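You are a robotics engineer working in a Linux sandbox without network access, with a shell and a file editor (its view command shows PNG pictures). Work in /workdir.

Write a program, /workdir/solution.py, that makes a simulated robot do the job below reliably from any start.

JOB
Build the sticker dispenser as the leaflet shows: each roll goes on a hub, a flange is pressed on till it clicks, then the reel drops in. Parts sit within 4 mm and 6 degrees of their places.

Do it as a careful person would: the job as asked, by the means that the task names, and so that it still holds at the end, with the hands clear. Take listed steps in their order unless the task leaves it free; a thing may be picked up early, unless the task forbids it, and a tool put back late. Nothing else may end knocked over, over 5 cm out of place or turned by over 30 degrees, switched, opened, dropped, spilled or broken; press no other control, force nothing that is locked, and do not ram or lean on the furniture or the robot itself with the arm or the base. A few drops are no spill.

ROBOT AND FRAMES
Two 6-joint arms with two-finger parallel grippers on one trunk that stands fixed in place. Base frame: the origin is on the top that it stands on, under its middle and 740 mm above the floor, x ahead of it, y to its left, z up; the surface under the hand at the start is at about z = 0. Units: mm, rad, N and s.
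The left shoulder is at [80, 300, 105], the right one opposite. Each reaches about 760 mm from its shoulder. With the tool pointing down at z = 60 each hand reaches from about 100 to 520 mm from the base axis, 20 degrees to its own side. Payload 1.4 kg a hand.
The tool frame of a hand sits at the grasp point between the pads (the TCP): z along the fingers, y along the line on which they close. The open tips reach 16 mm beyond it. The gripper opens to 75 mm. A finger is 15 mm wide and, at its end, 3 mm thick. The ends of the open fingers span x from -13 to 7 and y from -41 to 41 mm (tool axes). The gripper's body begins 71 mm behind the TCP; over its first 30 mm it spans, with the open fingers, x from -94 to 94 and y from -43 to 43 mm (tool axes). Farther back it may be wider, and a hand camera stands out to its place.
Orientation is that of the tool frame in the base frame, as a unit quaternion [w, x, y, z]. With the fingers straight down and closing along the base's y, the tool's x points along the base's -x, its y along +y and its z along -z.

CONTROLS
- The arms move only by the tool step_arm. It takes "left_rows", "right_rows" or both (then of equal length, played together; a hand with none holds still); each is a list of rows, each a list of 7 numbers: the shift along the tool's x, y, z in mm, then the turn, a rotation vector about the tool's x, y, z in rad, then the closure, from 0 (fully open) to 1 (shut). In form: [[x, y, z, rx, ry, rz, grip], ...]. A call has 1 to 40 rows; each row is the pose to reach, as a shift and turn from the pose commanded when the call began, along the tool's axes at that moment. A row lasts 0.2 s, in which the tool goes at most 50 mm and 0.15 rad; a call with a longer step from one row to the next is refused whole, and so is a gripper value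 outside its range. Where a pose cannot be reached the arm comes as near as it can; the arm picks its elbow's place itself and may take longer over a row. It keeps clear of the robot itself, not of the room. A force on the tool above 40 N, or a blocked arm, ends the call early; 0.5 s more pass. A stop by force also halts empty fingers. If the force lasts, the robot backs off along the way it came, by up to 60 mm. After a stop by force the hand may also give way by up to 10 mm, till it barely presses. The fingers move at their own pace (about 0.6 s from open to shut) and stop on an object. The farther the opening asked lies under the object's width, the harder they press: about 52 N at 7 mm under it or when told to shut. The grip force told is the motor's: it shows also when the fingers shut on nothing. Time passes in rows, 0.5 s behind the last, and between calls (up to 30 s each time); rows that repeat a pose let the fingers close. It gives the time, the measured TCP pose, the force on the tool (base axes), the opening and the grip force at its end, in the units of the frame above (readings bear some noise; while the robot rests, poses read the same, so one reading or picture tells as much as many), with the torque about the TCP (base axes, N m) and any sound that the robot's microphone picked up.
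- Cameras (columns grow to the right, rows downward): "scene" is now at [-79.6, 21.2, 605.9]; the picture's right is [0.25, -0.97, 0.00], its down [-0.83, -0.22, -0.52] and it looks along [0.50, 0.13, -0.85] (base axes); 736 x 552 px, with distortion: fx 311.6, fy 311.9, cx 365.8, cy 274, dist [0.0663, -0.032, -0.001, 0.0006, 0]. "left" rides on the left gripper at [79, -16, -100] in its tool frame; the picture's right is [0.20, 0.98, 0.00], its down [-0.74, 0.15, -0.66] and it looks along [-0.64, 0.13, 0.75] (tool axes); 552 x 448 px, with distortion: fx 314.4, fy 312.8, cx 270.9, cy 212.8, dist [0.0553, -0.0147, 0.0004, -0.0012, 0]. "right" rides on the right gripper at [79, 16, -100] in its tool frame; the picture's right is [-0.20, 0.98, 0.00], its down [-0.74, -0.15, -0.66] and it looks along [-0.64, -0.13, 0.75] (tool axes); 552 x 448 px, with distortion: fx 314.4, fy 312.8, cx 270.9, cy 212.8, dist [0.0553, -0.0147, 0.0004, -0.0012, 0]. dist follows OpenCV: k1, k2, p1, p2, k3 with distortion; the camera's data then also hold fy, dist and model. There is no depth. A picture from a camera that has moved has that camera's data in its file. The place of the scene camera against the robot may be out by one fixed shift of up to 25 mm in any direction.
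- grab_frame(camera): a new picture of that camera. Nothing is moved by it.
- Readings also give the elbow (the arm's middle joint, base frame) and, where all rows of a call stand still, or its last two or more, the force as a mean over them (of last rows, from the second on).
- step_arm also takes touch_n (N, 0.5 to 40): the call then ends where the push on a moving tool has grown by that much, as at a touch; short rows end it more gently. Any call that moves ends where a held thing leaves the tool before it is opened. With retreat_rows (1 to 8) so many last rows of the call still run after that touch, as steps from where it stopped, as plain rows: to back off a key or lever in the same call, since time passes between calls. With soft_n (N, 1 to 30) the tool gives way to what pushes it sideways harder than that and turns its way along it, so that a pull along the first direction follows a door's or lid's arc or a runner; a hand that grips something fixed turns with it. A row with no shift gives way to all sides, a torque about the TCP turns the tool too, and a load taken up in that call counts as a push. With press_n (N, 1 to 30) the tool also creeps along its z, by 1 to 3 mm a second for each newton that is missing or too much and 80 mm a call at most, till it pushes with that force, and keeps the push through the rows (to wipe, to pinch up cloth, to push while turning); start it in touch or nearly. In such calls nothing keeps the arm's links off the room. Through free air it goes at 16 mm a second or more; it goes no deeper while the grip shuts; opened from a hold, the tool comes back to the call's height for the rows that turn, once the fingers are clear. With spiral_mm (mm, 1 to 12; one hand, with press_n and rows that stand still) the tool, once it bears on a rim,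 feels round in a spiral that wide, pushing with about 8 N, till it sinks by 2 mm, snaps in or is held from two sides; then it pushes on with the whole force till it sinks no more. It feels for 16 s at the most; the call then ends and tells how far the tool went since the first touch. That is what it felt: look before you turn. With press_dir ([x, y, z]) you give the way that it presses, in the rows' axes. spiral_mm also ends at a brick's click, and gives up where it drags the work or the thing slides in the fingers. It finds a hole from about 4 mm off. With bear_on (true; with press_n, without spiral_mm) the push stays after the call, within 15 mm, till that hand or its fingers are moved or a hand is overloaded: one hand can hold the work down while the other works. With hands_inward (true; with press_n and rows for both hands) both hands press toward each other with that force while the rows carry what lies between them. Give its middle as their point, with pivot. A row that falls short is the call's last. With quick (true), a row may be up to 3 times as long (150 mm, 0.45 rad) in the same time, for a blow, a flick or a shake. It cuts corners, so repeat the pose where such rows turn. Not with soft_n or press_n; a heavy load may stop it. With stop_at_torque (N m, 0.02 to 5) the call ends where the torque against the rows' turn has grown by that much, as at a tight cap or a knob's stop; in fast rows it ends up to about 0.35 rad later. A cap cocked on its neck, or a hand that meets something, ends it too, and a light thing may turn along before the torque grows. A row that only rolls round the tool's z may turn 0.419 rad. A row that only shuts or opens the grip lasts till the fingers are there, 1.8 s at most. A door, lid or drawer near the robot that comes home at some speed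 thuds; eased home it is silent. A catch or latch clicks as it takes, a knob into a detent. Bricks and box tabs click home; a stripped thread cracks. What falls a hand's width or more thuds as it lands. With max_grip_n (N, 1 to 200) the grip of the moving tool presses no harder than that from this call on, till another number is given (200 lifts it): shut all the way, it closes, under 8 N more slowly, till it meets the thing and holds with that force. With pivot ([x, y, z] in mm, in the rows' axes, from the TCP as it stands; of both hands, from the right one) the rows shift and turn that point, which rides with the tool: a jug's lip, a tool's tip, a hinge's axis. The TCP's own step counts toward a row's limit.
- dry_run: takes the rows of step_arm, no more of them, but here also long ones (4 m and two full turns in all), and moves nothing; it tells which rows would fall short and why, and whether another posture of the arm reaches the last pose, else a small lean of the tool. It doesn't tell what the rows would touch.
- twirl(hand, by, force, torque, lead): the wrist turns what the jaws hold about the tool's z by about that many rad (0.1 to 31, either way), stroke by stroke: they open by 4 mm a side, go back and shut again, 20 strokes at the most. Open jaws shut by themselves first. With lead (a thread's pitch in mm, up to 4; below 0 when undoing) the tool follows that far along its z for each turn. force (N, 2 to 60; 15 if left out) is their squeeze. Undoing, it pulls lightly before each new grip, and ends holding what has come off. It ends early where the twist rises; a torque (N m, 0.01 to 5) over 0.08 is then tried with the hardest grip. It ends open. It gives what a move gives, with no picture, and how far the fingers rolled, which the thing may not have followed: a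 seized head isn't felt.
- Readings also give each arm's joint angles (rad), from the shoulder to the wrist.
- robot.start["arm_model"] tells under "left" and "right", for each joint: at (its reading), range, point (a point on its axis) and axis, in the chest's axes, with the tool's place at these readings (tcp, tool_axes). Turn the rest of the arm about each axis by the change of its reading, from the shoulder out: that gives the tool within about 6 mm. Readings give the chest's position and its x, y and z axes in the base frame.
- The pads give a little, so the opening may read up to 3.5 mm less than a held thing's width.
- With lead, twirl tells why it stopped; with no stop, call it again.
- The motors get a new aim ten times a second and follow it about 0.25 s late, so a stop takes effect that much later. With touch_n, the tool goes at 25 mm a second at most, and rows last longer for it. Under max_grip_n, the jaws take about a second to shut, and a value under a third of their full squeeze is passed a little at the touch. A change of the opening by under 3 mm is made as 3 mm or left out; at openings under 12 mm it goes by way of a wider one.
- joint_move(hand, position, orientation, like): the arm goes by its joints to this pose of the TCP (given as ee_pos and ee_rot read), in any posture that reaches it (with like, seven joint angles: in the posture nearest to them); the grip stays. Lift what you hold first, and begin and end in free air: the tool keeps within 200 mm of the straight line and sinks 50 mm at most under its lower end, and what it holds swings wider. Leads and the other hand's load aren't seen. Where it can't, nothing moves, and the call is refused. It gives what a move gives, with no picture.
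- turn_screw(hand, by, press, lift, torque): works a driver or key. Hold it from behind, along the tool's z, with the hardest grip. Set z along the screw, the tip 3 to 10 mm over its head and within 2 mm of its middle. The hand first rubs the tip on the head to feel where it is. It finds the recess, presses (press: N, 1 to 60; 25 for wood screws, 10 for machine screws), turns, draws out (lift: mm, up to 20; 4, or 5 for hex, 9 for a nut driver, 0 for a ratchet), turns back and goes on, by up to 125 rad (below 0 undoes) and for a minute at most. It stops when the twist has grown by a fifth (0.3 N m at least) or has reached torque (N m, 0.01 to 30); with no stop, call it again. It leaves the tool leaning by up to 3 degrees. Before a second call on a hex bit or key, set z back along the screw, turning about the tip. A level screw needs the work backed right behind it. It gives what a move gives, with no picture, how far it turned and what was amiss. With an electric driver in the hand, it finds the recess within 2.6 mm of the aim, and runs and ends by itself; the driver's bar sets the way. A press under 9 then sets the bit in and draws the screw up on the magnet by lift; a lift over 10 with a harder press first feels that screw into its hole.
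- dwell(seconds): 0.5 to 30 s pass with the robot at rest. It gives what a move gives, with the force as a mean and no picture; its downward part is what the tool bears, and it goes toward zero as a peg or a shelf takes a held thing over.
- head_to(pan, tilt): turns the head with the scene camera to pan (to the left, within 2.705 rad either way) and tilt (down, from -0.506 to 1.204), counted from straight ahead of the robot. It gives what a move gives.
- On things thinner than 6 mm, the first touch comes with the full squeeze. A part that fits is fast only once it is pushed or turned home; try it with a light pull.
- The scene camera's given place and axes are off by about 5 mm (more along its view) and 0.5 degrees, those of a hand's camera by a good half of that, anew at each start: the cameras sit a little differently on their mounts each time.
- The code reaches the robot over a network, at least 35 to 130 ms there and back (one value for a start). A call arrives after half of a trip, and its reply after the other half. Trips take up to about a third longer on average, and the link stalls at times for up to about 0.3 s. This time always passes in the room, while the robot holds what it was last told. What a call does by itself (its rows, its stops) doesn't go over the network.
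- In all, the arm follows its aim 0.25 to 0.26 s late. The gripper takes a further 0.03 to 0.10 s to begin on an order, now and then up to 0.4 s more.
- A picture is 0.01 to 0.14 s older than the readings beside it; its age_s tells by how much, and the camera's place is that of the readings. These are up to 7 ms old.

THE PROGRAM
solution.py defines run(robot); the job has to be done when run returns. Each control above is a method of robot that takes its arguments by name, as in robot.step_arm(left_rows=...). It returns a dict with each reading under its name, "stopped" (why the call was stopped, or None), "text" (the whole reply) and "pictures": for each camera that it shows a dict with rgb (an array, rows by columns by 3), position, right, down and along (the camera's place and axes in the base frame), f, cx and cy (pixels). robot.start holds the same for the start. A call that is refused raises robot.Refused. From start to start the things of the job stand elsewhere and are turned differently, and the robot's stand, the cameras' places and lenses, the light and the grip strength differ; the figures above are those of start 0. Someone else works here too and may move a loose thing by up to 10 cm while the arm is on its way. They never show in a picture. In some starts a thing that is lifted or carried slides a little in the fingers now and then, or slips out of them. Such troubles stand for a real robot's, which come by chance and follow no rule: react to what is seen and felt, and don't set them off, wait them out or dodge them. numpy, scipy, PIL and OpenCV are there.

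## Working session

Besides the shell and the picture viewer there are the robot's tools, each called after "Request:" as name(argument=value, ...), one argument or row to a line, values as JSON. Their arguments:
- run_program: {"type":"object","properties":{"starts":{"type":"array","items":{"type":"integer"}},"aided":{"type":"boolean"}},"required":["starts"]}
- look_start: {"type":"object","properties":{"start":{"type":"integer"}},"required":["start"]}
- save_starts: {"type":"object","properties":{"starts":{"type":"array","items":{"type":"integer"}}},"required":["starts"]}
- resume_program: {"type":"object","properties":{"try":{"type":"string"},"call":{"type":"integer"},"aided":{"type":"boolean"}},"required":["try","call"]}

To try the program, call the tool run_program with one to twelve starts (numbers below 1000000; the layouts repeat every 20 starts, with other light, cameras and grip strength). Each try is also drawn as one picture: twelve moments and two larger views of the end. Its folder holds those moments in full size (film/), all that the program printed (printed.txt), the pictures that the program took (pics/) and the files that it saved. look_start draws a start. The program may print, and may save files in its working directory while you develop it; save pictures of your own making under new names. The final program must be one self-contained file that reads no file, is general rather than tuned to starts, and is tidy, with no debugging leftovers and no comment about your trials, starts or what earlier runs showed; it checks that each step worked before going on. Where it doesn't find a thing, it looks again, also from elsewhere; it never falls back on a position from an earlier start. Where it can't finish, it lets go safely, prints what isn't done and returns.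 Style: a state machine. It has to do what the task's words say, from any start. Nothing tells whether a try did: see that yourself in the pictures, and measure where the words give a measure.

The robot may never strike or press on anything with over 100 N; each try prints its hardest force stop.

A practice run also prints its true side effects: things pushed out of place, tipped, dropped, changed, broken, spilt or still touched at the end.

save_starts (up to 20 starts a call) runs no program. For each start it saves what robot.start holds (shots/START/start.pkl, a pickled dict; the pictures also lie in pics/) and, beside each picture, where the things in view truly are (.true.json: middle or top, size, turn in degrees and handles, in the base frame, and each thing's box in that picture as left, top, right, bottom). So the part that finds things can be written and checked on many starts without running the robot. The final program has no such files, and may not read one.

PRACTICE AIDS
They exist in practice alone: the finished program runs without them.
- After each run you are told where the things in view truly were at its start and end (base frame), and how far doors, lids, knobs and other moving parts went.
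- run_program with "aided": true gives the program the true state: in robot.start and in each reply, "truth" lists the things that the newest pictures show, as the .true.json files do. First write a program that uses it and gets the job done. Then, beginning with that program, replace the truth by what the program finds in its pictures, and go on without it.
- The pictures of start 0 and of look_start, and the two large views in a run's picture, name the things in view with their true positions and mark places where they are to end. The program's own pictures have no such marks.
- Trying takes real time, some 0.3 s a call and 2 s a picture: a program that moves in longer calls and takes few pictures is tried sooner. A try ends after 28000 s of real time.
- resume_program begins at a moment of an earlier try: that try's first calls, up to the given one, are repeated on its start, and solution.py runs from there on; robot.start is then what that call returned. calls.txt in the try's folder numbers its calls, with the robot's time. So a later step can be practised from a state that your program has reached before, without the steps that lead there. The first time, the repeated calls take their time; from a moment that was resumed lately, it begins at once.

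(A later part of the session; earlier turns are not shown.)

View /workdir/runs/044_start201/film.png

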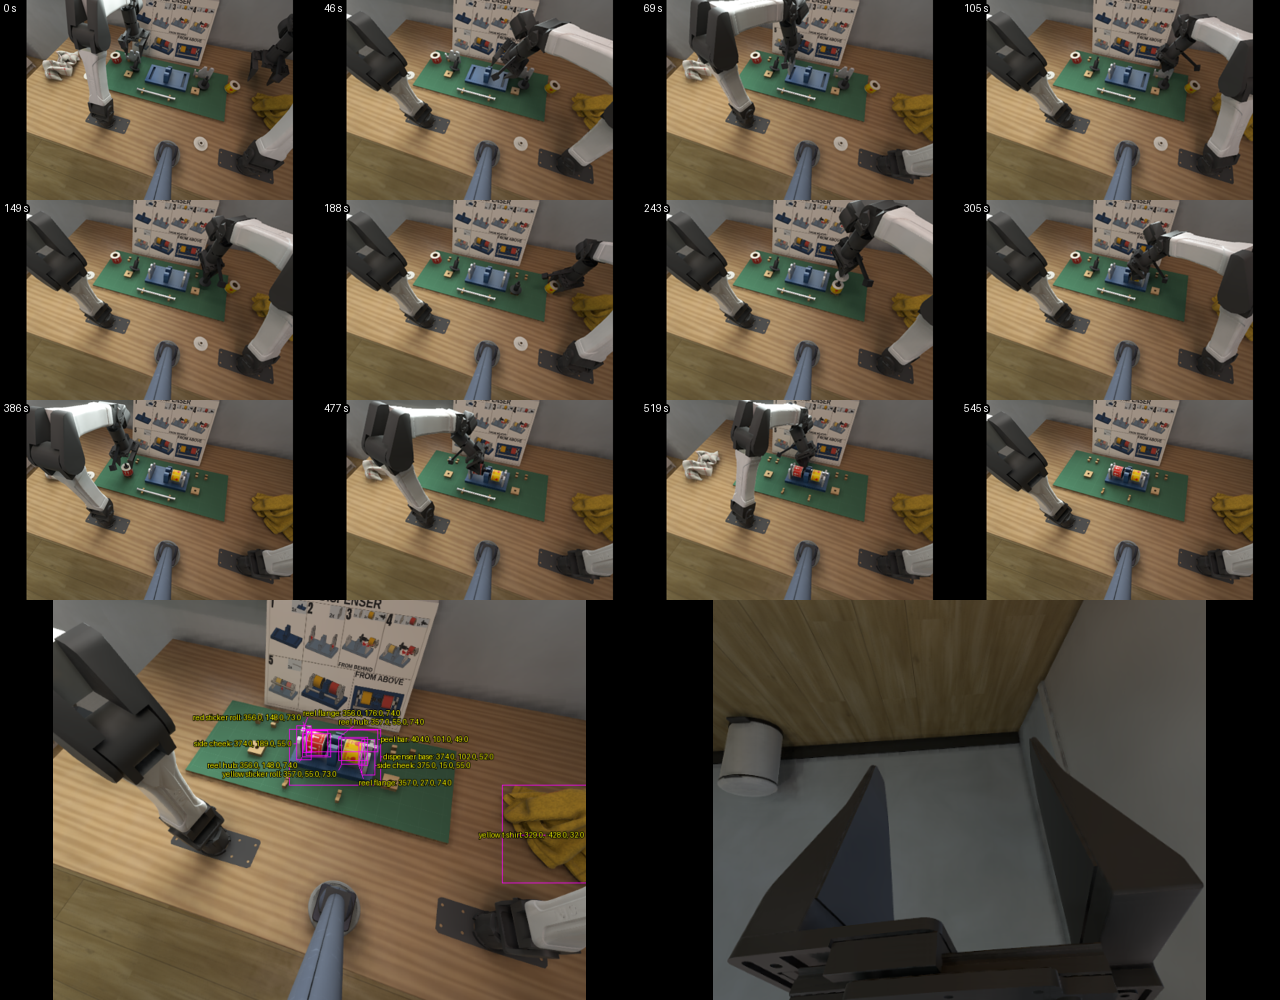

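Request:
run_program(
  starts=[202,203,204,205,206,207,208,209,210,211,212,213],
)

```text
start 202: the program ran to its end; ended at 729 s after 401 calls; force stops 0; side effects: none; picture: runs/045_start202/film.png
truly, at the start (base frame, mm): dispenser base middle [325.0, -220.0, 52.0], turned -90.0 degrees; side cheek middle [390.0, -20.0, 49.0], turned -180.0 degrees; reel hub middle [334.0, -16.0, 53.0], turned -162.0 degrees; yellow sticker roll middle [360.0, -569.0, 28.0], turned -179.0 degrees; side cheek middle [390.0, -420.0, 49.0], turned -180.0 degrees; reel hub middle [299.0, -324.0, 42.0], turned 1.0 degrees; red sticker roll middle [200.0, -65.0, 30.0], turned -117.0 degrees; peel bar middle [204.0, -220.0, 23.0], turned -90.0 degrees; reel flange middle [244.0, 190.0, 6.0], turned -90.0 degrees; reel flange middle [203.0, -590.0, 6.0], turned -65.0 degrees; green work board middle [305.0, -220.0, 12.0], turned -90.0 degrees; sticker dispenser leaflet middle [558.0, -195.0, 133.0], turned -90.0 degrees; duster middle [232.0, 345.0, 20.0], its own corners [[291.0, 368.0, 1.0], [351.0, 313.0, 24.0], [156.0, 298.0, 1.0], [232.0, 445.0, 1.0]], 23% lying open
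truly, at the end (base frame, mm): dispenser base middle [325.0, -220.0, 52.0], turned -90.0 degrees; side cheek middle [325.0, -307.0, 55.0], turned -90.0 degrees; reel hub middle [344.0, -173.0, 74.0], turned 0.0 degrees; yellow sticker roll middle [344.0, -174.0, 73.0], turned -180.0 degrees; side cheek middle [325.0, -133.0, 55.0], turned -90.0 degrees; reel hub middle [343.0, -267.0, 74.0], turned -180.0 degrees; red sticker roll middle [343.0, -267.0, 73.0], turned 0.0 degrees; peel bar middle [296.0, -220.0, 49.0], turned -90.0 degrees; reel flange middle [343.0, -295.0, 74.0], turned 0.0 degrees; reel flange middle [344.0, -145.0, 74.0], turned 1.0 degrees; yellow t-shirt middle [279.0, -778.0, 32.0], its own corners (two of the hem, then the upper outer ends) [[275.0, -699.0, 1.0], [283.0, -771.0, 1.0], [181.0, -827.0, 1.0], [356.0, -723.0, 1.0]], the middle of its top edge [257.0, -862.0, 5.0], 20% lying open; duster middle [232.0, 345.0, 20.0], its own corners [[291.0, 368.0, 1.0], [351.0, 313.0, 24.0], [156.0, 298.0, 1.0], [232.0, 445.0, 1.0]], 23% lying open
The dispenser is built.

start 203: the program ran to its end; ended at 594 s after 358 calls; force stops 0; side effects: none; picture: runs/045_start203/film.png
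truly, at the start (base frame, mm): dispenser base middle [390.0, 221.0, 52.0], turned -70.0 degrees; side cheek middle [440.0, 430.0, 49.0], turned 180.0 degrees; reel hub middle [335.0, 415.0, 55.0], turned 90.0 degrees; yellow sticker roll middle [396.0, -105.0, 30.0], turned 165.0 degrees; side cheek middle [440.0, 30.0, 49.0], turned 180.0 degrees; reel hub middle [335.0, 45.0, 55.0], turned 90.0 degrees; red sticker roll middle [453.0, 557.0, 30.0], turned -63.0 degrees; peel bar middle [254.0, 230.0, 23.0], turned -90.0 degrees; reel flange middle [57.0, 481.0, 6.0], turned -171.0 degrees; reel flange middle [133.0, 16.0, 6.0], turned -41.0 degrees; yellow t-shirt middle [329.0, -328.0, 32.0], its own corners (two of the hem, then the upper outer ends) [[325.0, -249.0, 1.0], [333.0, -321.0, 1.0], [231.0, -377.0, 1.0], [406.0, -273.0, 1.0]], the middle of its top edge [307.0, -412.0, 5.0], 20% lying open; duster middle [282.0, 795.0, 20.0], its own corners [[341.0, 818.0, 1.0], [401.0, 763.0, 24.0], [206.0, 748.0, 1.0], [282.0, 895.0, 1.0]], 23% lying open; green work board middle [355.0, 230.0, 12.0], turned -90.0 degrees
truly, at the end (base frame, mm): dispenser base middle [390.0, 221.0, 52.0], turned -70.0 degrees; side cheek middle [419.0, 139.0, 55.0], turned -70.0 degrees; reel hub middle [422.0, 183.0, 74.0], turned -160.0 degrees; yellow sticker roll middle [391.0, 273.0, 73.0], turned -161.0 degrees; side cheek middle [361.0, 303.0, 55.0], turned -70.0 degrees; reel hub middle [391.0, 272.0, 74.0], turned -161.0 degrees; red sticker roll middle [422.0, 182.0, 73.0], turned 19.0 degrees; peel bar middle [361.0, 211.0, 49.0], turned -70.0 degrees; reel flange middle [382.0, 298.0, 74.0], turned -160.0 degrees; reel flange middle [431.0, 157.0, 74.0],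 turned -160.0 degrees; duster middle [282.0, 795.0, 20.0], its own corners [[341.0, 818.0, 1.0], [401.0, 763.0, 24.0], [206.0, 748.0, 1.0], [282.0, 895.0, 1.0]], 23% lying open; yellow t-shirt middle [329.0, -328.0, 32.0], its own corners (two of the hem, then the upper outer ends) [[325.0, -249.0, 1.0], [333.0, -321.0, 1.0], [231.0, -377.0, 1.0], [406.0, -273.0, 1.0]], the middle of its top edge [307.0, -412.0, 5.0], 20% lying open
The dispenser is built.

start 204: the program ran to its end; ended at 485 s after 286 calls; force stops 0; side effects: none; picture: runs/045_start204/film.png
truly, at the start (base frame, mm): dispenser base middle [375.0, 230.0, 52.0], turned -90.0 degrees; side cheek middle [440.0, 430.0, 49.0], turned 180.0 degrees; reel hub middle [335.0, 415.0, 55.0], turned 90.0 degrees; yellow sticker roll middle [330.0, -92.0, 30.0], turned -140.0 degrees; side cheek middle [440.0, 30.0, 49.0], turned 180.0 degrees; reel hub middle [335.0, 45.0, 55.0], turned 90.0 degrees; red sticker roll middle [381.0, 530.0, 30.0], turned 117.0 degrees; peel bar middle [254.0, 230.0, 23.0], turned -90.0 degrees; reel flange middle [129.0, 463.0, 6.0], turned -167.0 degrees; reel flange middle [208.0, -41.0, 13.0], turned -117.0 degrees; yellow t-shirt middle [329.0, -328.0, 32.0], its own corners (two of the hem, then the upper outer ends) [[325.0, -249.0, 1.0], [333.0, -321.0, 1.0], [231.0, -377.0, 1.0], [406.0, -273.0, 1.0]], the middle of its top edge [307.0, -412.0, 5.0], 20% lying open; green work board middle [355.0, 230.0, 12.0], turned -90.0 degrees; sticker dispenser leaflet middle [631.0, 241.0, 133.0], turned -91.0 degrees
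truly, at the end (base frame, mm): dispenser base middle [375.0, 230.0, 52.0], turned -90.0 degrees; side cheek middle [375.0, 143.0, 55.0], turned -90.0 degrees; reel hub middle [392.0, 278.0, 74.0], turned -179.0 degrees; yellow sticker roll middle [393.0, 277.0, 73.0], turned 1.0 degrees; side cheek middle [375.0, 317.0, 55.0], turned -90.0 degrees; reel hub middle [393.0, 183.0, 74.0], turned 180.0 degrees; red sticker roll middle [394.0, 184.0, 73.0], turned 180.0 degrees; peel bar middle [344.0, 231.0, 49.0], turned -90.0 degrees; reel flange middle [393.0, 155.0, 74.0], turned 180.0 degrees; reel flange middle [392.0, 306.0, 74.0], turned -179.0 degrees; duster middle [282.0, 795.0, 20.0], its own corners [[341.0, 818.0, 1.0], [401.0, 763.0, 24.0], [206.0, 748.0, 1.0], [282.0, 895.0, 1.0]], 23% lying open; yellow t-shirt middle [329.0, -328.0, 32.0], its own corners (two of the hem, then the upper outer ends) [[325.0, -249.0, 1.0], [333.0, -321.0, 1.0], [231.0, -377.0, 1.0], [406.0, -273.0, 1.0]], the middle of its top edge [307.0, -412.0, 5.0], 20% lying open
The dispenser is built.

start 205: the program ran to its end; ended at 700 s after 432 calls; force stops 0; side effects: none; picture: runs/045_start205/film.png
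truly, at the start (base frame, mm): dispenser base middle [375.0, 30.0, 52.0], turned -90.0 degrees; side cheek middle [440.0, 230.0, 49.0], turned 180.0 degrees; reel hub middle [335.0, 215.0, 55.0], turned 90.0 degrees; yellow sticker roll middle [507.0, -239.0, 27.0], turned 153.0 degrees; side cheek middle [440.0, -170.0, 49.0], turned 180.0 degrees; reel hub middle [412.0, -141.0, 44.0], turned -82.0 degrees; red sticker roll middle [261.0, 186.0, 30.0], turned -98.0 degrees; peel bar middle [254.0, 30.0, 23.0], turned -90.0 degrees; reel flange middle [263.0, 367.0, 15.0], turned -34.0 degrees; reel flange middle [246.0, -201.0, 15.0], turned -119.0 degrees; yellow t-shirt middle [329.0, -528.0, 32.0], its own corners (two of the hem, then the upper outer ends) [[325.0, -449.0, 1.0], [333.0, -521.0, 1.0], [231.0, -577.0, 1.0], [406.0, -473.0, 1.0]], the middle of its top edge [307.0, -612.0, 5.0], 20% lying open; green work board middle [355.0, 30.0, 12.0], turned -90.0 degrees; sticker dispenser leaflet middle [618.0, 45.0, 133.0], turned -92.0 degrees; duster middle [282.0, 595.0, 20.0], its own corners [[341.0, 618.0, 1.0], [401.0, 563.0, 24.0], [206.0, 548.0, 1.0], [282.0, 695.0, 1.0]], 23% lying open
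truly, at the end (base frame, mm): dispenser base middle [375.0, 30.0, 52.0], turned -90.0 degrees; side cheek middle [375.0, 117.0, 55.0], turned -90.0 degrees; reel hub middle [394.0, 77.0, 74.0], turned 179.0 degrees; yellow sticker roll middle [394.0, 77.0, 73.0], turned 179.0 degrees; side cheek middle [375.0, -57.0, 55.0], turned -90.0 degrees; reel hub middle [393.0, -17.0, 74.0], turned 180.0 degrees; red sticker roll middle [393.0, -17.0, 73.0], turned 0.0 degrees; peel bar middle [345.0, 31.0, 49.0], turned -90.0 degrees; reel flange middle [393.0, -45.0, 74.0], turned 0.0 degrees; reel flange middle [394.0, 105.0, 74.0], turned -1.0 degrees; duster middle [282.0, 595.0, 20.0], its own corners [[341.0, 618.0, 1.0], [401.0, 563.0, 24.0], [206.0, 548.0, 1.0], [282.0, 695.0, 1.0]], 23% lying open; yellow t-shirt middle [329.0, -528.0, 32.0], its own corners (two of the hem, then the upper outer ends) [[325.0, -449.0, 1.0], [333.0, -521.0, 1.0], [231.0, -577.0, 1.0], [406.0, -473.0, 1.0]], the middle of its top edge [307.0, -612.0, 5.0], 20% lying open
The dispenser is built.

start 206: the program ran to its end; ended at 671 s after 411 calls; force stops 0; side effects: none; picture: runs/045_start206/film.png
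truly, at the start (base frame, mm): dispenser base middle [375.0, 30.0, 52.0], turned -90.0 degrees; side cheek middle [440.0, 230.0, 49.0], turned 180.0 degrees; reel hub middle [373.0, 206.0, 53.0], turned 65.0 degrees; yellow sticker roll middle [431.0, -304.0, 30.0], turned -105.0 degrees; side cheek middle [440.0, -170.0, 49.0], turned 180.0 degrees; reel hub middle [327.0, -187.0, 53.0], turned -160.0 degrees; red sticker roll middle [428.0, 346.0, 30.0], turned 87.0 degrees; peel bar middle [254.0, 30.0, 23.0], turned -90.0 degrees; reel flange middle [241.0, 251.0, 15.0], turned -85.0 degrees; reel flange middle [223.0, -195.0, 15.0], turned 73.0 degrees; yellow t-shirt middle [329.0, -528.0, 32.0], its own corners (two of the hem, then the upper outer ends) [[325.0, -449.0, 1.0], [333.0, -521.0, 1.0], [231.0, -577.0, 1.0], [406.0, -473.0, 1.0]], the middle of its top edge [307.0, -612.0, 5.0], 20% lying open; green work board middle [355.0, 30.0, 12.0], turned -90.0 degrees; duster middle [282.0, 595.0, 20.0], its own corners [[341.0, 618.0, 1.0], [401.0, 563.0, 24.0], [206.0, 548.0, 1.0], [282.0, 695.0, 1.0]], 23% lying open; sticker dispenser leaflet middle [625.0, 26.0, 133.0], turned -91.0 degrees
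truly, at the end (base frame, mm): dispenser base middle [375.0, 30.0, 52.0], turned -90.0 degrees; side cheek middle [375.0, 117.0, 55.0], turned -90.0 degrees; reel hub middle [393.0, 77.0, 74.0], turned 180.0 degrees; yellow sticker roll middle [393.0, 77.0, 73.0], turned -179.0 degrees; side cheek middle [375.0, -57.0, 55.0], turned -90.0 degrees; reel hub middle [393.0, -17.0, 74.0], turned 0.0 degrees; red sticker roll middle [393.0, -18.0, 73.0], turned -180.0 degrees; peel bar middle [344.0, 30.0, 49.0], turned -90.0 degrees; reel flange middle [393.0, 105.0, 74.0], turned 0.0 degrees; reel flange middle [393.0, -45.0, 74.0], turned 0.0 degrees; duster middle [282.0, 595.0, 20.0], its own corners [[341.0, 618.0, 1.0], [401.0, 563.0, 24.0], [206.0, 548.0, 1.0], [282.0, 695.0, 1.0]], 23% lying open; yellow t-shirt middle [329.0, -528.0, 32.0], its own corners (two of the hem, then the upper outer ends) [[325.0, -449.0, 1.0], [333.0, -521.0, 1.0], [231.0, -577.0, 1.0], [406.0, -473.0, 1.0]], the middle of its top edge [307.0, -612.0, 5.0], 20% lying open
The dispenser is built.

start 207: the program ran to its end; ended at 500 s after 298 calls; force stops 0; side effects: none; picture: runs/045_start207/film.png
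truly, at the start (base frame, mm): dispenser base middle [401.0, 104.0, 52.0], turned 85.0 degrees; side cheek middle [440.0, 330.0, 49.0], turned -180.0 degrees; reel hub middle [388.0, 336.0, 46.0], turned -101.0 degrees; yellow sticker roll middle [402.0, -200.0, 30.0], turned 17.0 degrees; side cheek middle [440.0, -70.0, 49.0], turned 180.0 degrees; reel hub middle [335.0, -55.0, 55.0], turned 90.0 degrees; red sticker roll middle [387.0, 445.0, 30.0], turned -6.0 degrees; peel bar middle [254.0, 130.0, 23.0], turned -90.0 degrees; reel flange middle [207.0, -151.0, 13.0], turned -22.0 degrees; yellow t-shirt middle [329.0, -428.0, 32.0], its own corners (two of the hem, then the upper outer ends) [[325.0, -349.0, 1.0], [333.0, -421.0, 1.0], [231.0, -477.0, 1.0], [406.0, -373.0, 1.0]], the middle of its top edge [307.0, -512.0, 5.0], 20% lying open; green work board middle [355.0, 130.0, 12.0], turned -90.0 degrees; sticker dispenser leaflet middle [628.0, 128.0, 133.0], turned -90.0 degrees; duster middle [282.0, 695.0, 20.0], its own corners [[341.0, 718.0, 1.0], [401.0, 663.0, 24.0], [206.0, 648.0, 1.0], [282.0, 795.0, 1.0]], 23% lying open
truly, at the end (base frame, mm): dispenser base middle [401.0, 104.0, 52.0], turned 85.0 degrees; side cheek middle [409.0, 190.0, 55.0], turned 85.0 degrees; reel hub middle [387.0, 153.0, 74.0], turned -6.0 degrees; yellow sticker roll middle [379.0, 60.0, 73.0], turned 175.0 degrees; side cheek middle [393.0, 18.0, 55.0], turned 85.0 degrees; reel hub middle [379.0, 59.0, 74.0], turned 175.0 degrees; red sticker roll middle [387.0, 154.0, 73.0], turned 174.0 degrees; peel bar middle [430.0, 101.0, 49.0], turned -95.0 degrees; reel flange middle [390.0, 181.0, 74.0], turned -6.0 degrees; reel flange middle [377.0, 31.0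, 74.0], turned -5.0 degrees; yellow t-shirt middle [329.0, -428.0, 32.0], its own corners (two of the hem, then the upper outer ends) [[325.0, -349.0, 1.0], [333.0, -421.0, 1.0], [231.0, -477.0, 1.0], [406.0, -373.0, 1.0]], the middle of its top edge [307.0, -512.0, 5.0], 20% lying open
The dispenser is built.

start 208: the program ran to its end; ended at 627 s after 362 calls; force stops 0; side effects: none; picture: runs/045_start208/film.png
truly, at the start (base frame, mm): dispenser base middle [375.0, 30.0, 52.0], turned -90.0 degrees; side cheek middle [440.0, 230.0, 49.0], turned 180.0 degrees; reel hub middle [428.0, 171.0, 28.0], turned -175.0 degrees; yellow sticker roll middle [362.0, -292.0, 30.0], turned -112.0 degrees; side cheek middle [440.0, -170.0, 49.0], turned 180.0 degrees; reel hub middle [411.0, -144.0, 44.0], turned 93.0 degrees; red sticker roll middle [402.0, 346.0, 30.0], turned -128.0 degrees; peel bar middle [254.0, 30.0, 23.0], turned -90.0 degrees; reel flange middle [196.0, 260.0, 11.0], turned 98.0 degrees; reel flange middle [213.0, -189.0, 15.0], turned 63.0 degrees; yellow t-shirt middle [329.0, -528.0, 32.0], its own corners (two of the hem, then the upper outer ends) [[325.0, -449.0, 1.0], [333.0, -521.0, 1.0], [231.0, -577.0, 1.0], [406.0, -473.0, 1.0]], the middle of its top edge [307.0, -612.0, 5.0], 20% lying open; green work board middle [355.0, 30.0, 12.0], turned -90.0 degrees; sticker dispenser leaflet middle [631.0, 86.0, 133.0], turned -90.0 degrees; duster middle [282.0, 595.0, 20.0], its own corners [[341.0, 618.0, 1.0], [401.0, 563.0, 24.0], [206.0, 548.0, 1.0], [282.0, 695.0, 1.0]], 23% lying open
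truly, at the end (base frame, mm): dispenser base middle [375.0, 30.0, 52.0], turned -90.0 degrees; side cheek middle [375.0, 117.0, 55.0], turned -90.0 degrees; reel hub middle [392.0, -17.0, 74.0], turned 180.0 degrees; yellow sticker roll middle [392.0, 75.0, 73.0], turned 0.0 degrees; side cheek middle [375.0, -57.0, 55.0], turned -90.0 degrees; reel hub middle [392.0, 76.0, 74.0], turned -180.0 degrees; red sticker roll middle [392.0, -18.0, 73.0], turned 180.0 degrees; peel bar middle [344.0, 31.0, 49.0], turned -90.0 degrees; reel flange middle [392.0, -45.0, 74.0], turned -180.0 degrees; reel flange middle [392.0, 104.0, 74.0], turned 0.0 degrees; duster middle [282.0, 595.0, 20.0], its own corners [[341.0, 618.0, 1.0], [401.0, 563.0, 24.0], [206.0, 548.0, 1.0], [282.0, 695.0, 1.0]], 23% lying open; yellow t-shirt middle [329.0, -528.0, 32.0], its own corners (two of the hem, then the upper outer ends) [[325.0, -449.0, 1.0], [333.0, -521.0, 1.0], [231.0, -577.0, 1.0], [406.0, -473.0, 1.0]], the middle of its top edge [307.0, -612.0, 5.0], 20% lying open
The dispenser is built.

start 209: the program ran to its end; ended at 540 s after 298 calls; force stops 0; side effects: none; picture: runs/045_start209/film.png
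truly, at the start (base frame, mm): dispenser base middle [375.0, 130.0, 52.0], turned -90.0 degrees; side cheek middle [440.0, 330.0, 49.0], turned 180.0 degrees; reel hub middle [341.0, 284.0, 53.0], turned -87.0 degrees; yellow sticker roll middle [421.0, -202.0, 30.0], turned -60.0 degrees; side cheek middle [440.0, -70.0, 49.0], turned 180.0 degrees; reel hub middle [335.0, -55.0, 55.0], turned 90.0 degrees; red sticker roll middle [375.0, 488.0, 26.0], turned 69.0 degrees; peel bar middle [254.0, 130.0, 23.0], turned -90.0 degrees; reel flange middle [222.0, -239.0, 6.0], turned 68.0 degrees; yellow t-shirt middle [329.0, -428.0, 32.0], its own corners (two of the hem, then the upper outer ends) [[325.0, -349.0, 1.0], [333.0, -421.0, 1.0], [231.0, -477.0, 1.0], [406.0, -373.0, 1.0]], the middle of its top edge [307.0, -512.0, 5.0], 20% lying open; green work board middle [355.0, 130.0, 12.0], turned -90.0 degrees; sticker dispenser leaflet middle [615.0, 112.0, 133.0], turned -91.0 degrees; duster middle [282.0, 695.0, 20.0], its own corners [[341.0, 718.0, 1.0], [401.0, 663.0, 24.0], [206.0, 648.0, 1.0], [282.0, 795.0, 1.0]], 23% lying open
truly, at the end (base frame, mm): dispenser base middle [375.0, 130.0, 52.0], turned -90.0 degrees; side cheek middle [375.0, 217.0, 55.0], turned -90.0 degrees; reel hub middle [393.0, 83.0, 74.0], turned 0.0 degrees; yellow sticker roll middle [393.0, 177.0, 73.0], turned 0.0 degrees; side cheek middle [375.0, 43.0, 55.0], turned -90.0 degrees; reel hub middle [393.0, 177.0, 74.0], turned 180.0 degrees; red sticker roll middle [393.0, 84.0, 73.0], turned -180.0 degrees; peel bar middle [345.0, 131.0, 49.0], turned -90.0 degrees; reel flange middle [393.0, 55.0, 74.0], turned 0.0 degrees; reel flange middle [393.0, 205.0,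 74.0], turned 180.0 degrees; duster middle [282.0, 695.0, 20.0], its own corners [[341.0, 718.0, 1.0], [401.0, 663.0, 24.0], [206.0, 648.0, 1.0], [282.0, 795.0, 1.0]], 23% lying open; yellow t-shirt middle [329.0, -428.0, 32.0], its own corners (two of the hem, then the upper outer ends) [[325.0, -349.0, 1.0], [333.0, -421.0, 1.0], [231.0, -477.0, 1.0], [406.0, -373.0, 1.0]], the middle of its top edge [307.0, -512.0, 5.0], 20% lying open
The dispenser is built.

start 210: the program ran to its end; ended at 639 s after 421 calls; force stops 0; side effects: none; picture: runs/045_start210/film.png
truly, at the start (base frame, mm): dispenser base middle [346.0, 24.0, 52.0], turned -173.0 degrees; side cheek middle [390.0, 280.0, 49.0], turned 180.0 degrees; reel hub middle [323.0, 253.0, 53.0], turned -2.0 degrees; yellow sticker roll middle [335.0, -232.0, 30.0], turned 155.0 degrees; side cheek middle [390.0, -120.0, 49.0], turned 180.0 degrees; reel hub middle [285.0, -105.0, 55.0], turned 90.0 degrees; red sticker roll middle [390.0, 412.0, 30.0], turned 76.0 degrees; peel bar middle [204.0, 80.0, 23.0], turned -90.0 degrees; reel flange middle [209.0, 306.0, 15.0], turned -88.0 degrees; reel flange middle [117.0, -133.0, 6.0], turned 87.0 degrees; yellow t-shirt middle [279.0, -478.0, 32.0], its own corners (two of the hem, then the upper outer ends) [[275.0, -399.0, 1.0], [283.0, -471.0, 1.0], [181.0, -527.0, 1.0], [356.0, -423.0, 1.0]], the middle of its top edge [257.0, -562.0, 5.0], 20% lying open; green work board middle [305.0, 80.0, 12.0], turned -90.0 degrees; sticker dispenser leaflet middle [576.0, 92.0, 133.0], turned -90.0 degrees; duster middle [232.0, 645.0, 20.0], its own corners [[291.0, 668.0, 1.0], [351.0, 613.0, 24.0], [156.0, 598.0, 1.0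], [232.0, 745.0, 1.0]], 23% lying open
truly, at the end (base frame, mm): dispenser base middle [346.0, 24.0, 52.0], turned -173.0 degrees; side cheek middle [432.0, 35.0, 55.0], turned -172.0 degrees; reel hub middle [303.0, 0.0, 74.0], turned -82.0 degrees; yellow sticker roll middle [395.0, 12.0, 73.0], turned 98.0 degrees; side cheek middle [260.0, 13.0, 55.0], turned -172.0 degrees; reel hub middle [396.0, 12.0, 74.0], turned -82.0 degrees; red sticker roll middle [302.0, 0.0, 73.0], turned -82.0 degrees; peel bar middle [342.0, 54.0, 49.0], turned 7.0 degrees; reel flange middle [275.0, -4.0, 74.0], turned 98.0 degrees; reel flange middle [424.0, 16.0, 74.0], turned -82.0 degrees; yellow t-shirt middle [279.0, -478.0, 32.0], its own corners (two of the hem, then the upper outer ends) [[275.0, -399.0, 1.0], [283.0, -471.0, 1.0], [181.0, -527.0, 1.0], [356.0, -423.0, 1.0]], the middle of its top edge [257.0, -562.0, 5.0], 20% lying open
The dispenser is built.

start 211: the program ran to its end; ended at 531 s after 343 calls; force stops 0; side effects: none; picture: runs/045_start211/film.png
truly, at the start (base frame, mm): dispenser base middle [375.0, 30.0, 52.0], turned -90.0 degrees; side cheek middle [440.0, 230.0, 49.0], turned 180.0 degrees; reel hub middle [349.0, 245.0, 53.0], turned 107.0 degrees; yellow sticker roll middle [400.0, -322.0, 27.0], turned -172.0 degrees; side cheek middle [440.0, -170.0, 49.0], turned 180.0 degrees; reel hub middle [335.0, -155.0, 55.0], turned 90.0 degrees; red sticker roll middle [419.0, 383.0, 27.0], turned -116.0 degrees; peel bar middle [254.0, 30.0, 23.0], turned -90.0 degrees; reel flange middle [209.0, 374.0, 13.0], turned -145.0 degrees; reel flange middle [240.0, -175.0, 15.0], turned 66.0 degrees; yellow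 t-shirt middle [329.0, -528.0, 32.0], its own corners (two of the hem, then the upper outer ends) [[325.0, -449.0, 1.0], [333.0, -521.0, 1.0], [231.0, -577.0, 1.0], [406.0, -473.0, 1.0]], the middle of its top edge [307.0, -612.0, 5.0], 20% lying open; green work board middle [355.0, 30.0, 12.0], turned -90.0 degrees; sticker dispenser leaflet middle [623.0, 50.0, 133.0], turned -92.0 degrees; duster middle [282.0, 595.0, 20.0], its own corners [[341.0, 618.0, 1.0], [401.0, 563.0, 24.0], [206.0, 548.0, 1.0], [282.0, 695.0, 1.0]], 23% lying open
truly, at the end (base frame, mm): dispenser base middle [375.0, 30.0, 52.0], turned -90.0 degrees; side cheek middle [375.0, 117.0, 55.0], turned -90.0 degrees; reel hub middle [394.0, -18.0, 74.0], turned 0.0 degrees; yellow sticker roll middle [392.0, 78.0, 73.0], turned 0.0 degrees; side cheek middle [375.0, -57.0, 55.0], turned -90.0 degrees; reel hub middle [392.0, 78.0, 74.0], turned -180.0 degrees; red sticker roll middle [394.0, -18.0, 73.0], turned 0.0 degrees; peel bar middle [344.0, 31.0, 49.0], turned -90.0 degrees; reel flange middle [394.0, -46.0, 74.0], turned 0.0 degrees; reel flange middle [392.0, 106.0, 74.0], turned -180.0 degrees; duster middle [282.0, 595.0, 20.0], its own corners [[341.0, 618.0, 1.0], [401.0, 563.0, 24.0], [206.0, 548.0, 1.0], [282.0, 695.0, 1.0]], 23% lying open; yellow t-shirt middle [329.0, -528.0, 32.0], its own corners (two of the hem, then the upper outer ends) [[325.0, -449.0, 1.0], [333.0, -521.0, 1.0], [231.0, -577.0, 1.0], [406.0, -473.0, 1.0]], the middle of its top edge [307.0, -612.0, 5.0], 20% lying open
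The dispenser is built.

start 212: the program ran to its end; ended at 533 s after 322 calls; force stops 0; side effects: none; picture: runs/045_start212/film.png
truly, at the start (base frame, mm): dispenser base middle [311.0, 101.0, 52.0], turned 87.0 degrees; side cheek middle [390.0, 280.0, 49.0], turned 180.0 degrees; reel hub middle [326.0, 290.0, 53.0], turned -80.0 degrees; yellow sticker roll middle [301.0, -217.0, 30.0], turned 54.0 degrees; side cheek middle [390.0, -120.0, 49.0], turned 180.0 degrees; reel hub middle [188.0, -109.0, 27.0], turned -21.0 degrees; red sticker roll middle [296.0, 430.0, 28.0], turned 67.0 degrees; peel bar middle [204.0, 80.0, 23.0], turned -90.0 degrees; reel flange middle [195.0, 363.0, 15.0], turned 173.0 degrees; reel flange middle [166.0, -241.0, 15.0], turned 74.0 degrees; yellow t-shirt middle [279.0, -478.0, 32.0], its own corners (two of the hem, then the upper outer ends) [[275.0, -399.0, 1.0], [283.0, -471.0, 1.0], [181.0, -527.0, 1.0], [356.0, -423.0, 1.0]], the middle of its top edge [257.0, -562.0, 5.0], 20% lying open; green work board middle [305.0, 80.0, 12.0], turned -90.0 degrees; sticker dispenser leaflet middle [566.0, 83.0, 133.0], turned -88.0 degrees; duster middle [232.0, 645.0, 20.0], its own corners [[291.0, 668.0, 1.0], [351.0, 613.0, 24.0], [156.0, 598.0, 1.0], [232.0, 745.0, 1.0]], 23% lying open
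truly, at the end (base frame, mm): dispenser base middle [311.0, 101.0, 52.0], turned 87.0 degrees; side cheek middle [315.0, 188.0, 55.0], turned 87.0 degrees; reel hub middle [295.0, 150.0, 74.0], turned 177.0 degrees; yellow sticker roll middle [290.0, 55.0, 73.0], turned 177.0 degrees; side cheek middle [307.0, 14.0, 55.0], turned 87.0 degrees; reel hub middle [290.0, 55.0, 74.0], turned 177.0 degrees; red sticker roll middle [295.0, 150.0, 73.0], turned 177.0 degrees; peel bar middle [342.0, 100.0, 49.0], turned -93.0 degrees; reel flange middle [296.0, 178.0, 74.0], turned -3.0 degrees; reel flange middle [289.0, 27.0, 74.0], turned 177.0 degrees; duster middle [232.0, 645.0, 20.0], its own corners [[291.0, 668.0, 1.0], [351.0, 613.0, 24.0], [156.0, 598.0, 1.0], [232.0, 745.0, 1.0]], 23% lying open; yellow t-shirt middle [279.0, -478.0, 32.0], its own corners (two of the hem, then the upper outer ends) [[275.0, -399.0, 1.0], [283.0, -471.0, 1.0], [181.0, -527.0, 1.0], [356.0, -423.0, 1.0]], the middle of its top edge [257.0, -562.0, 5.0], 20% lying open
The dispenser is built.

start 213: the program ran to its end; ended at 651 s after 410 calls; force stops 0; side effects: none; picture: runs/045_start213/film.png
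truly, at the start (base frame, mm): dispenser base middle [375.0, -270.0, 52.0], turned -90.0 degrees; side cheek middle [440.0, -70.0, 49.0], turned 180.0 degrees; reel hub middle [380.0, -58.0, 53.0], turned -98.0 degrees; yellow sticker roll middle [427.0, -625.0, 27.0], turned -156.0 degrees; side cheek middle [440.0, -470.0, 49.0], turned 180.0 degrees; reel hub middle [380.0, -434.0, 53.0], turned -38.0 degrees; red sticker roll middle [438.0, 121.0, 21.0], turned 7.0 degrees; peel bar middle [254.0, -270.0, 23.0], turned -90.0 degrees; reel flange middle [277.0, 60.0, 15.0], turned 84.0 degrees; reel flange middle [255.0, -454.0, 15.0], turned -73.0 degrees; duster middle [282.0, 295.0, 20.0], its own corners [[341.0, 318.0, 1.0], [401.0, 263.0, 24.0], [206.0, 248.0, 1.0], [282.0, 395.0, 1.0]], 23% lying open; yellow t-shirt middle [329.0, -828.0, 32.0], its own corners (two of the hem, then the upper outer ends) [[325.0, -749.0, 1.0], [333.0, -821.0, 1.0], [231.0, -877.0, 1.0], [406.0, -773.0, 1.0]], the middle of its top edge [307.0, -912.0, 5.0], 20% lying open; green work board middle [355.0, -270.0, 12.0], turned -90.0 degrees
truly, at the end (base frame, mm): dispenser base middle [375.0, -270.0, 52.0], turned -90.0 degrees; side cheek middle [375.0, -357.0, 55.0], turned -90.0 degrees; reel hub middle [394.0, -224.0, 74.0], turned -180.0 degrees; yellow sticker roll middle [393.0, -223.0, 73.0], turned -180.0 degrees; side cheek middle [375.0, -183.0, 55.0], turned -90.0 degrees; reel hub middle [393.0, -316.0, 74.0], turned 0.0 degrees; red sticker roll middle [393.0, -317.0, 73.0], turned 180.0 degrees; peel bar middle [344.0, -271.0, 49.0], turned -90.0 degrees; reel flange middle [393.0, -344.0, 74.0], turned 0.0 degrees; reel flange middle [393.0,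 -196.0, 74.0], turned -180.0 degrees; duster middle [282.0, 295.0, 20.0], its own corners [[341.0, 318.0, 1.0], [401.0, 263.0, 24.0], [206.0, 248.0, 1.0], [282.0, 395.0, 1.0]], 23% lying open; yellow t-shirt middle [329.0, -828.0, 32.0], its own corners (two of the hem, then the upper outer ends) [[325.0, -749.0, 1.0], [333.0, -821.0, 1.0], [231.0, -877.0, 1.0], [406.0, -773.0, 1.0]], the middle of its top edge [307.0, -912.0, 5.0], 20% lying open
The dispenser is built.
```

```bash
cd /workdir && ls runs/045_start202 | head; head -5 runs/045_start202/calls.txt; for r in runs/044_* runs/045_*; do echo "$r: $(cat $r/printed.txt | tr '\n' '|')"; done; cat runs/045_*/calls.txt | sed -E 's/[-0-9.]+//g' | sort | uniq -c | sort -rn | head -20
```

```text
calls.txt
film
film.png
pics
printed.txt
solution.py
1 13.4 s step_arm
2 15.2 s step_arm
3 18.1 s step_arm
4 19.0 s joint_move
5 21.9 s step_arm
runs/044_start201: The dispenser is built.|
runs/045_start202: The dispenser is built.|
runs/045_start203: The dispenser is built.|
runs/045_start204: The dispenser is built.|
runs/045_start205: The dispenser is built.|
runs/045_start206: The dispenser is built.|
runs/045_start207: The dispenser is built.|
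runs/045_start208: The dispenser is built.|
runs/045_start209: The dispenser is built.|
runs/045_start210: The dispenser is built.|
runs/045_start211: The dispenser is built.|
runs/045_start212: The dispenser is built.|
runs/045_start213: The dispenser is built.|
   2802   s step_arm
   1512   s grab_frame
     24   s joint_move
      4   s head_to
```

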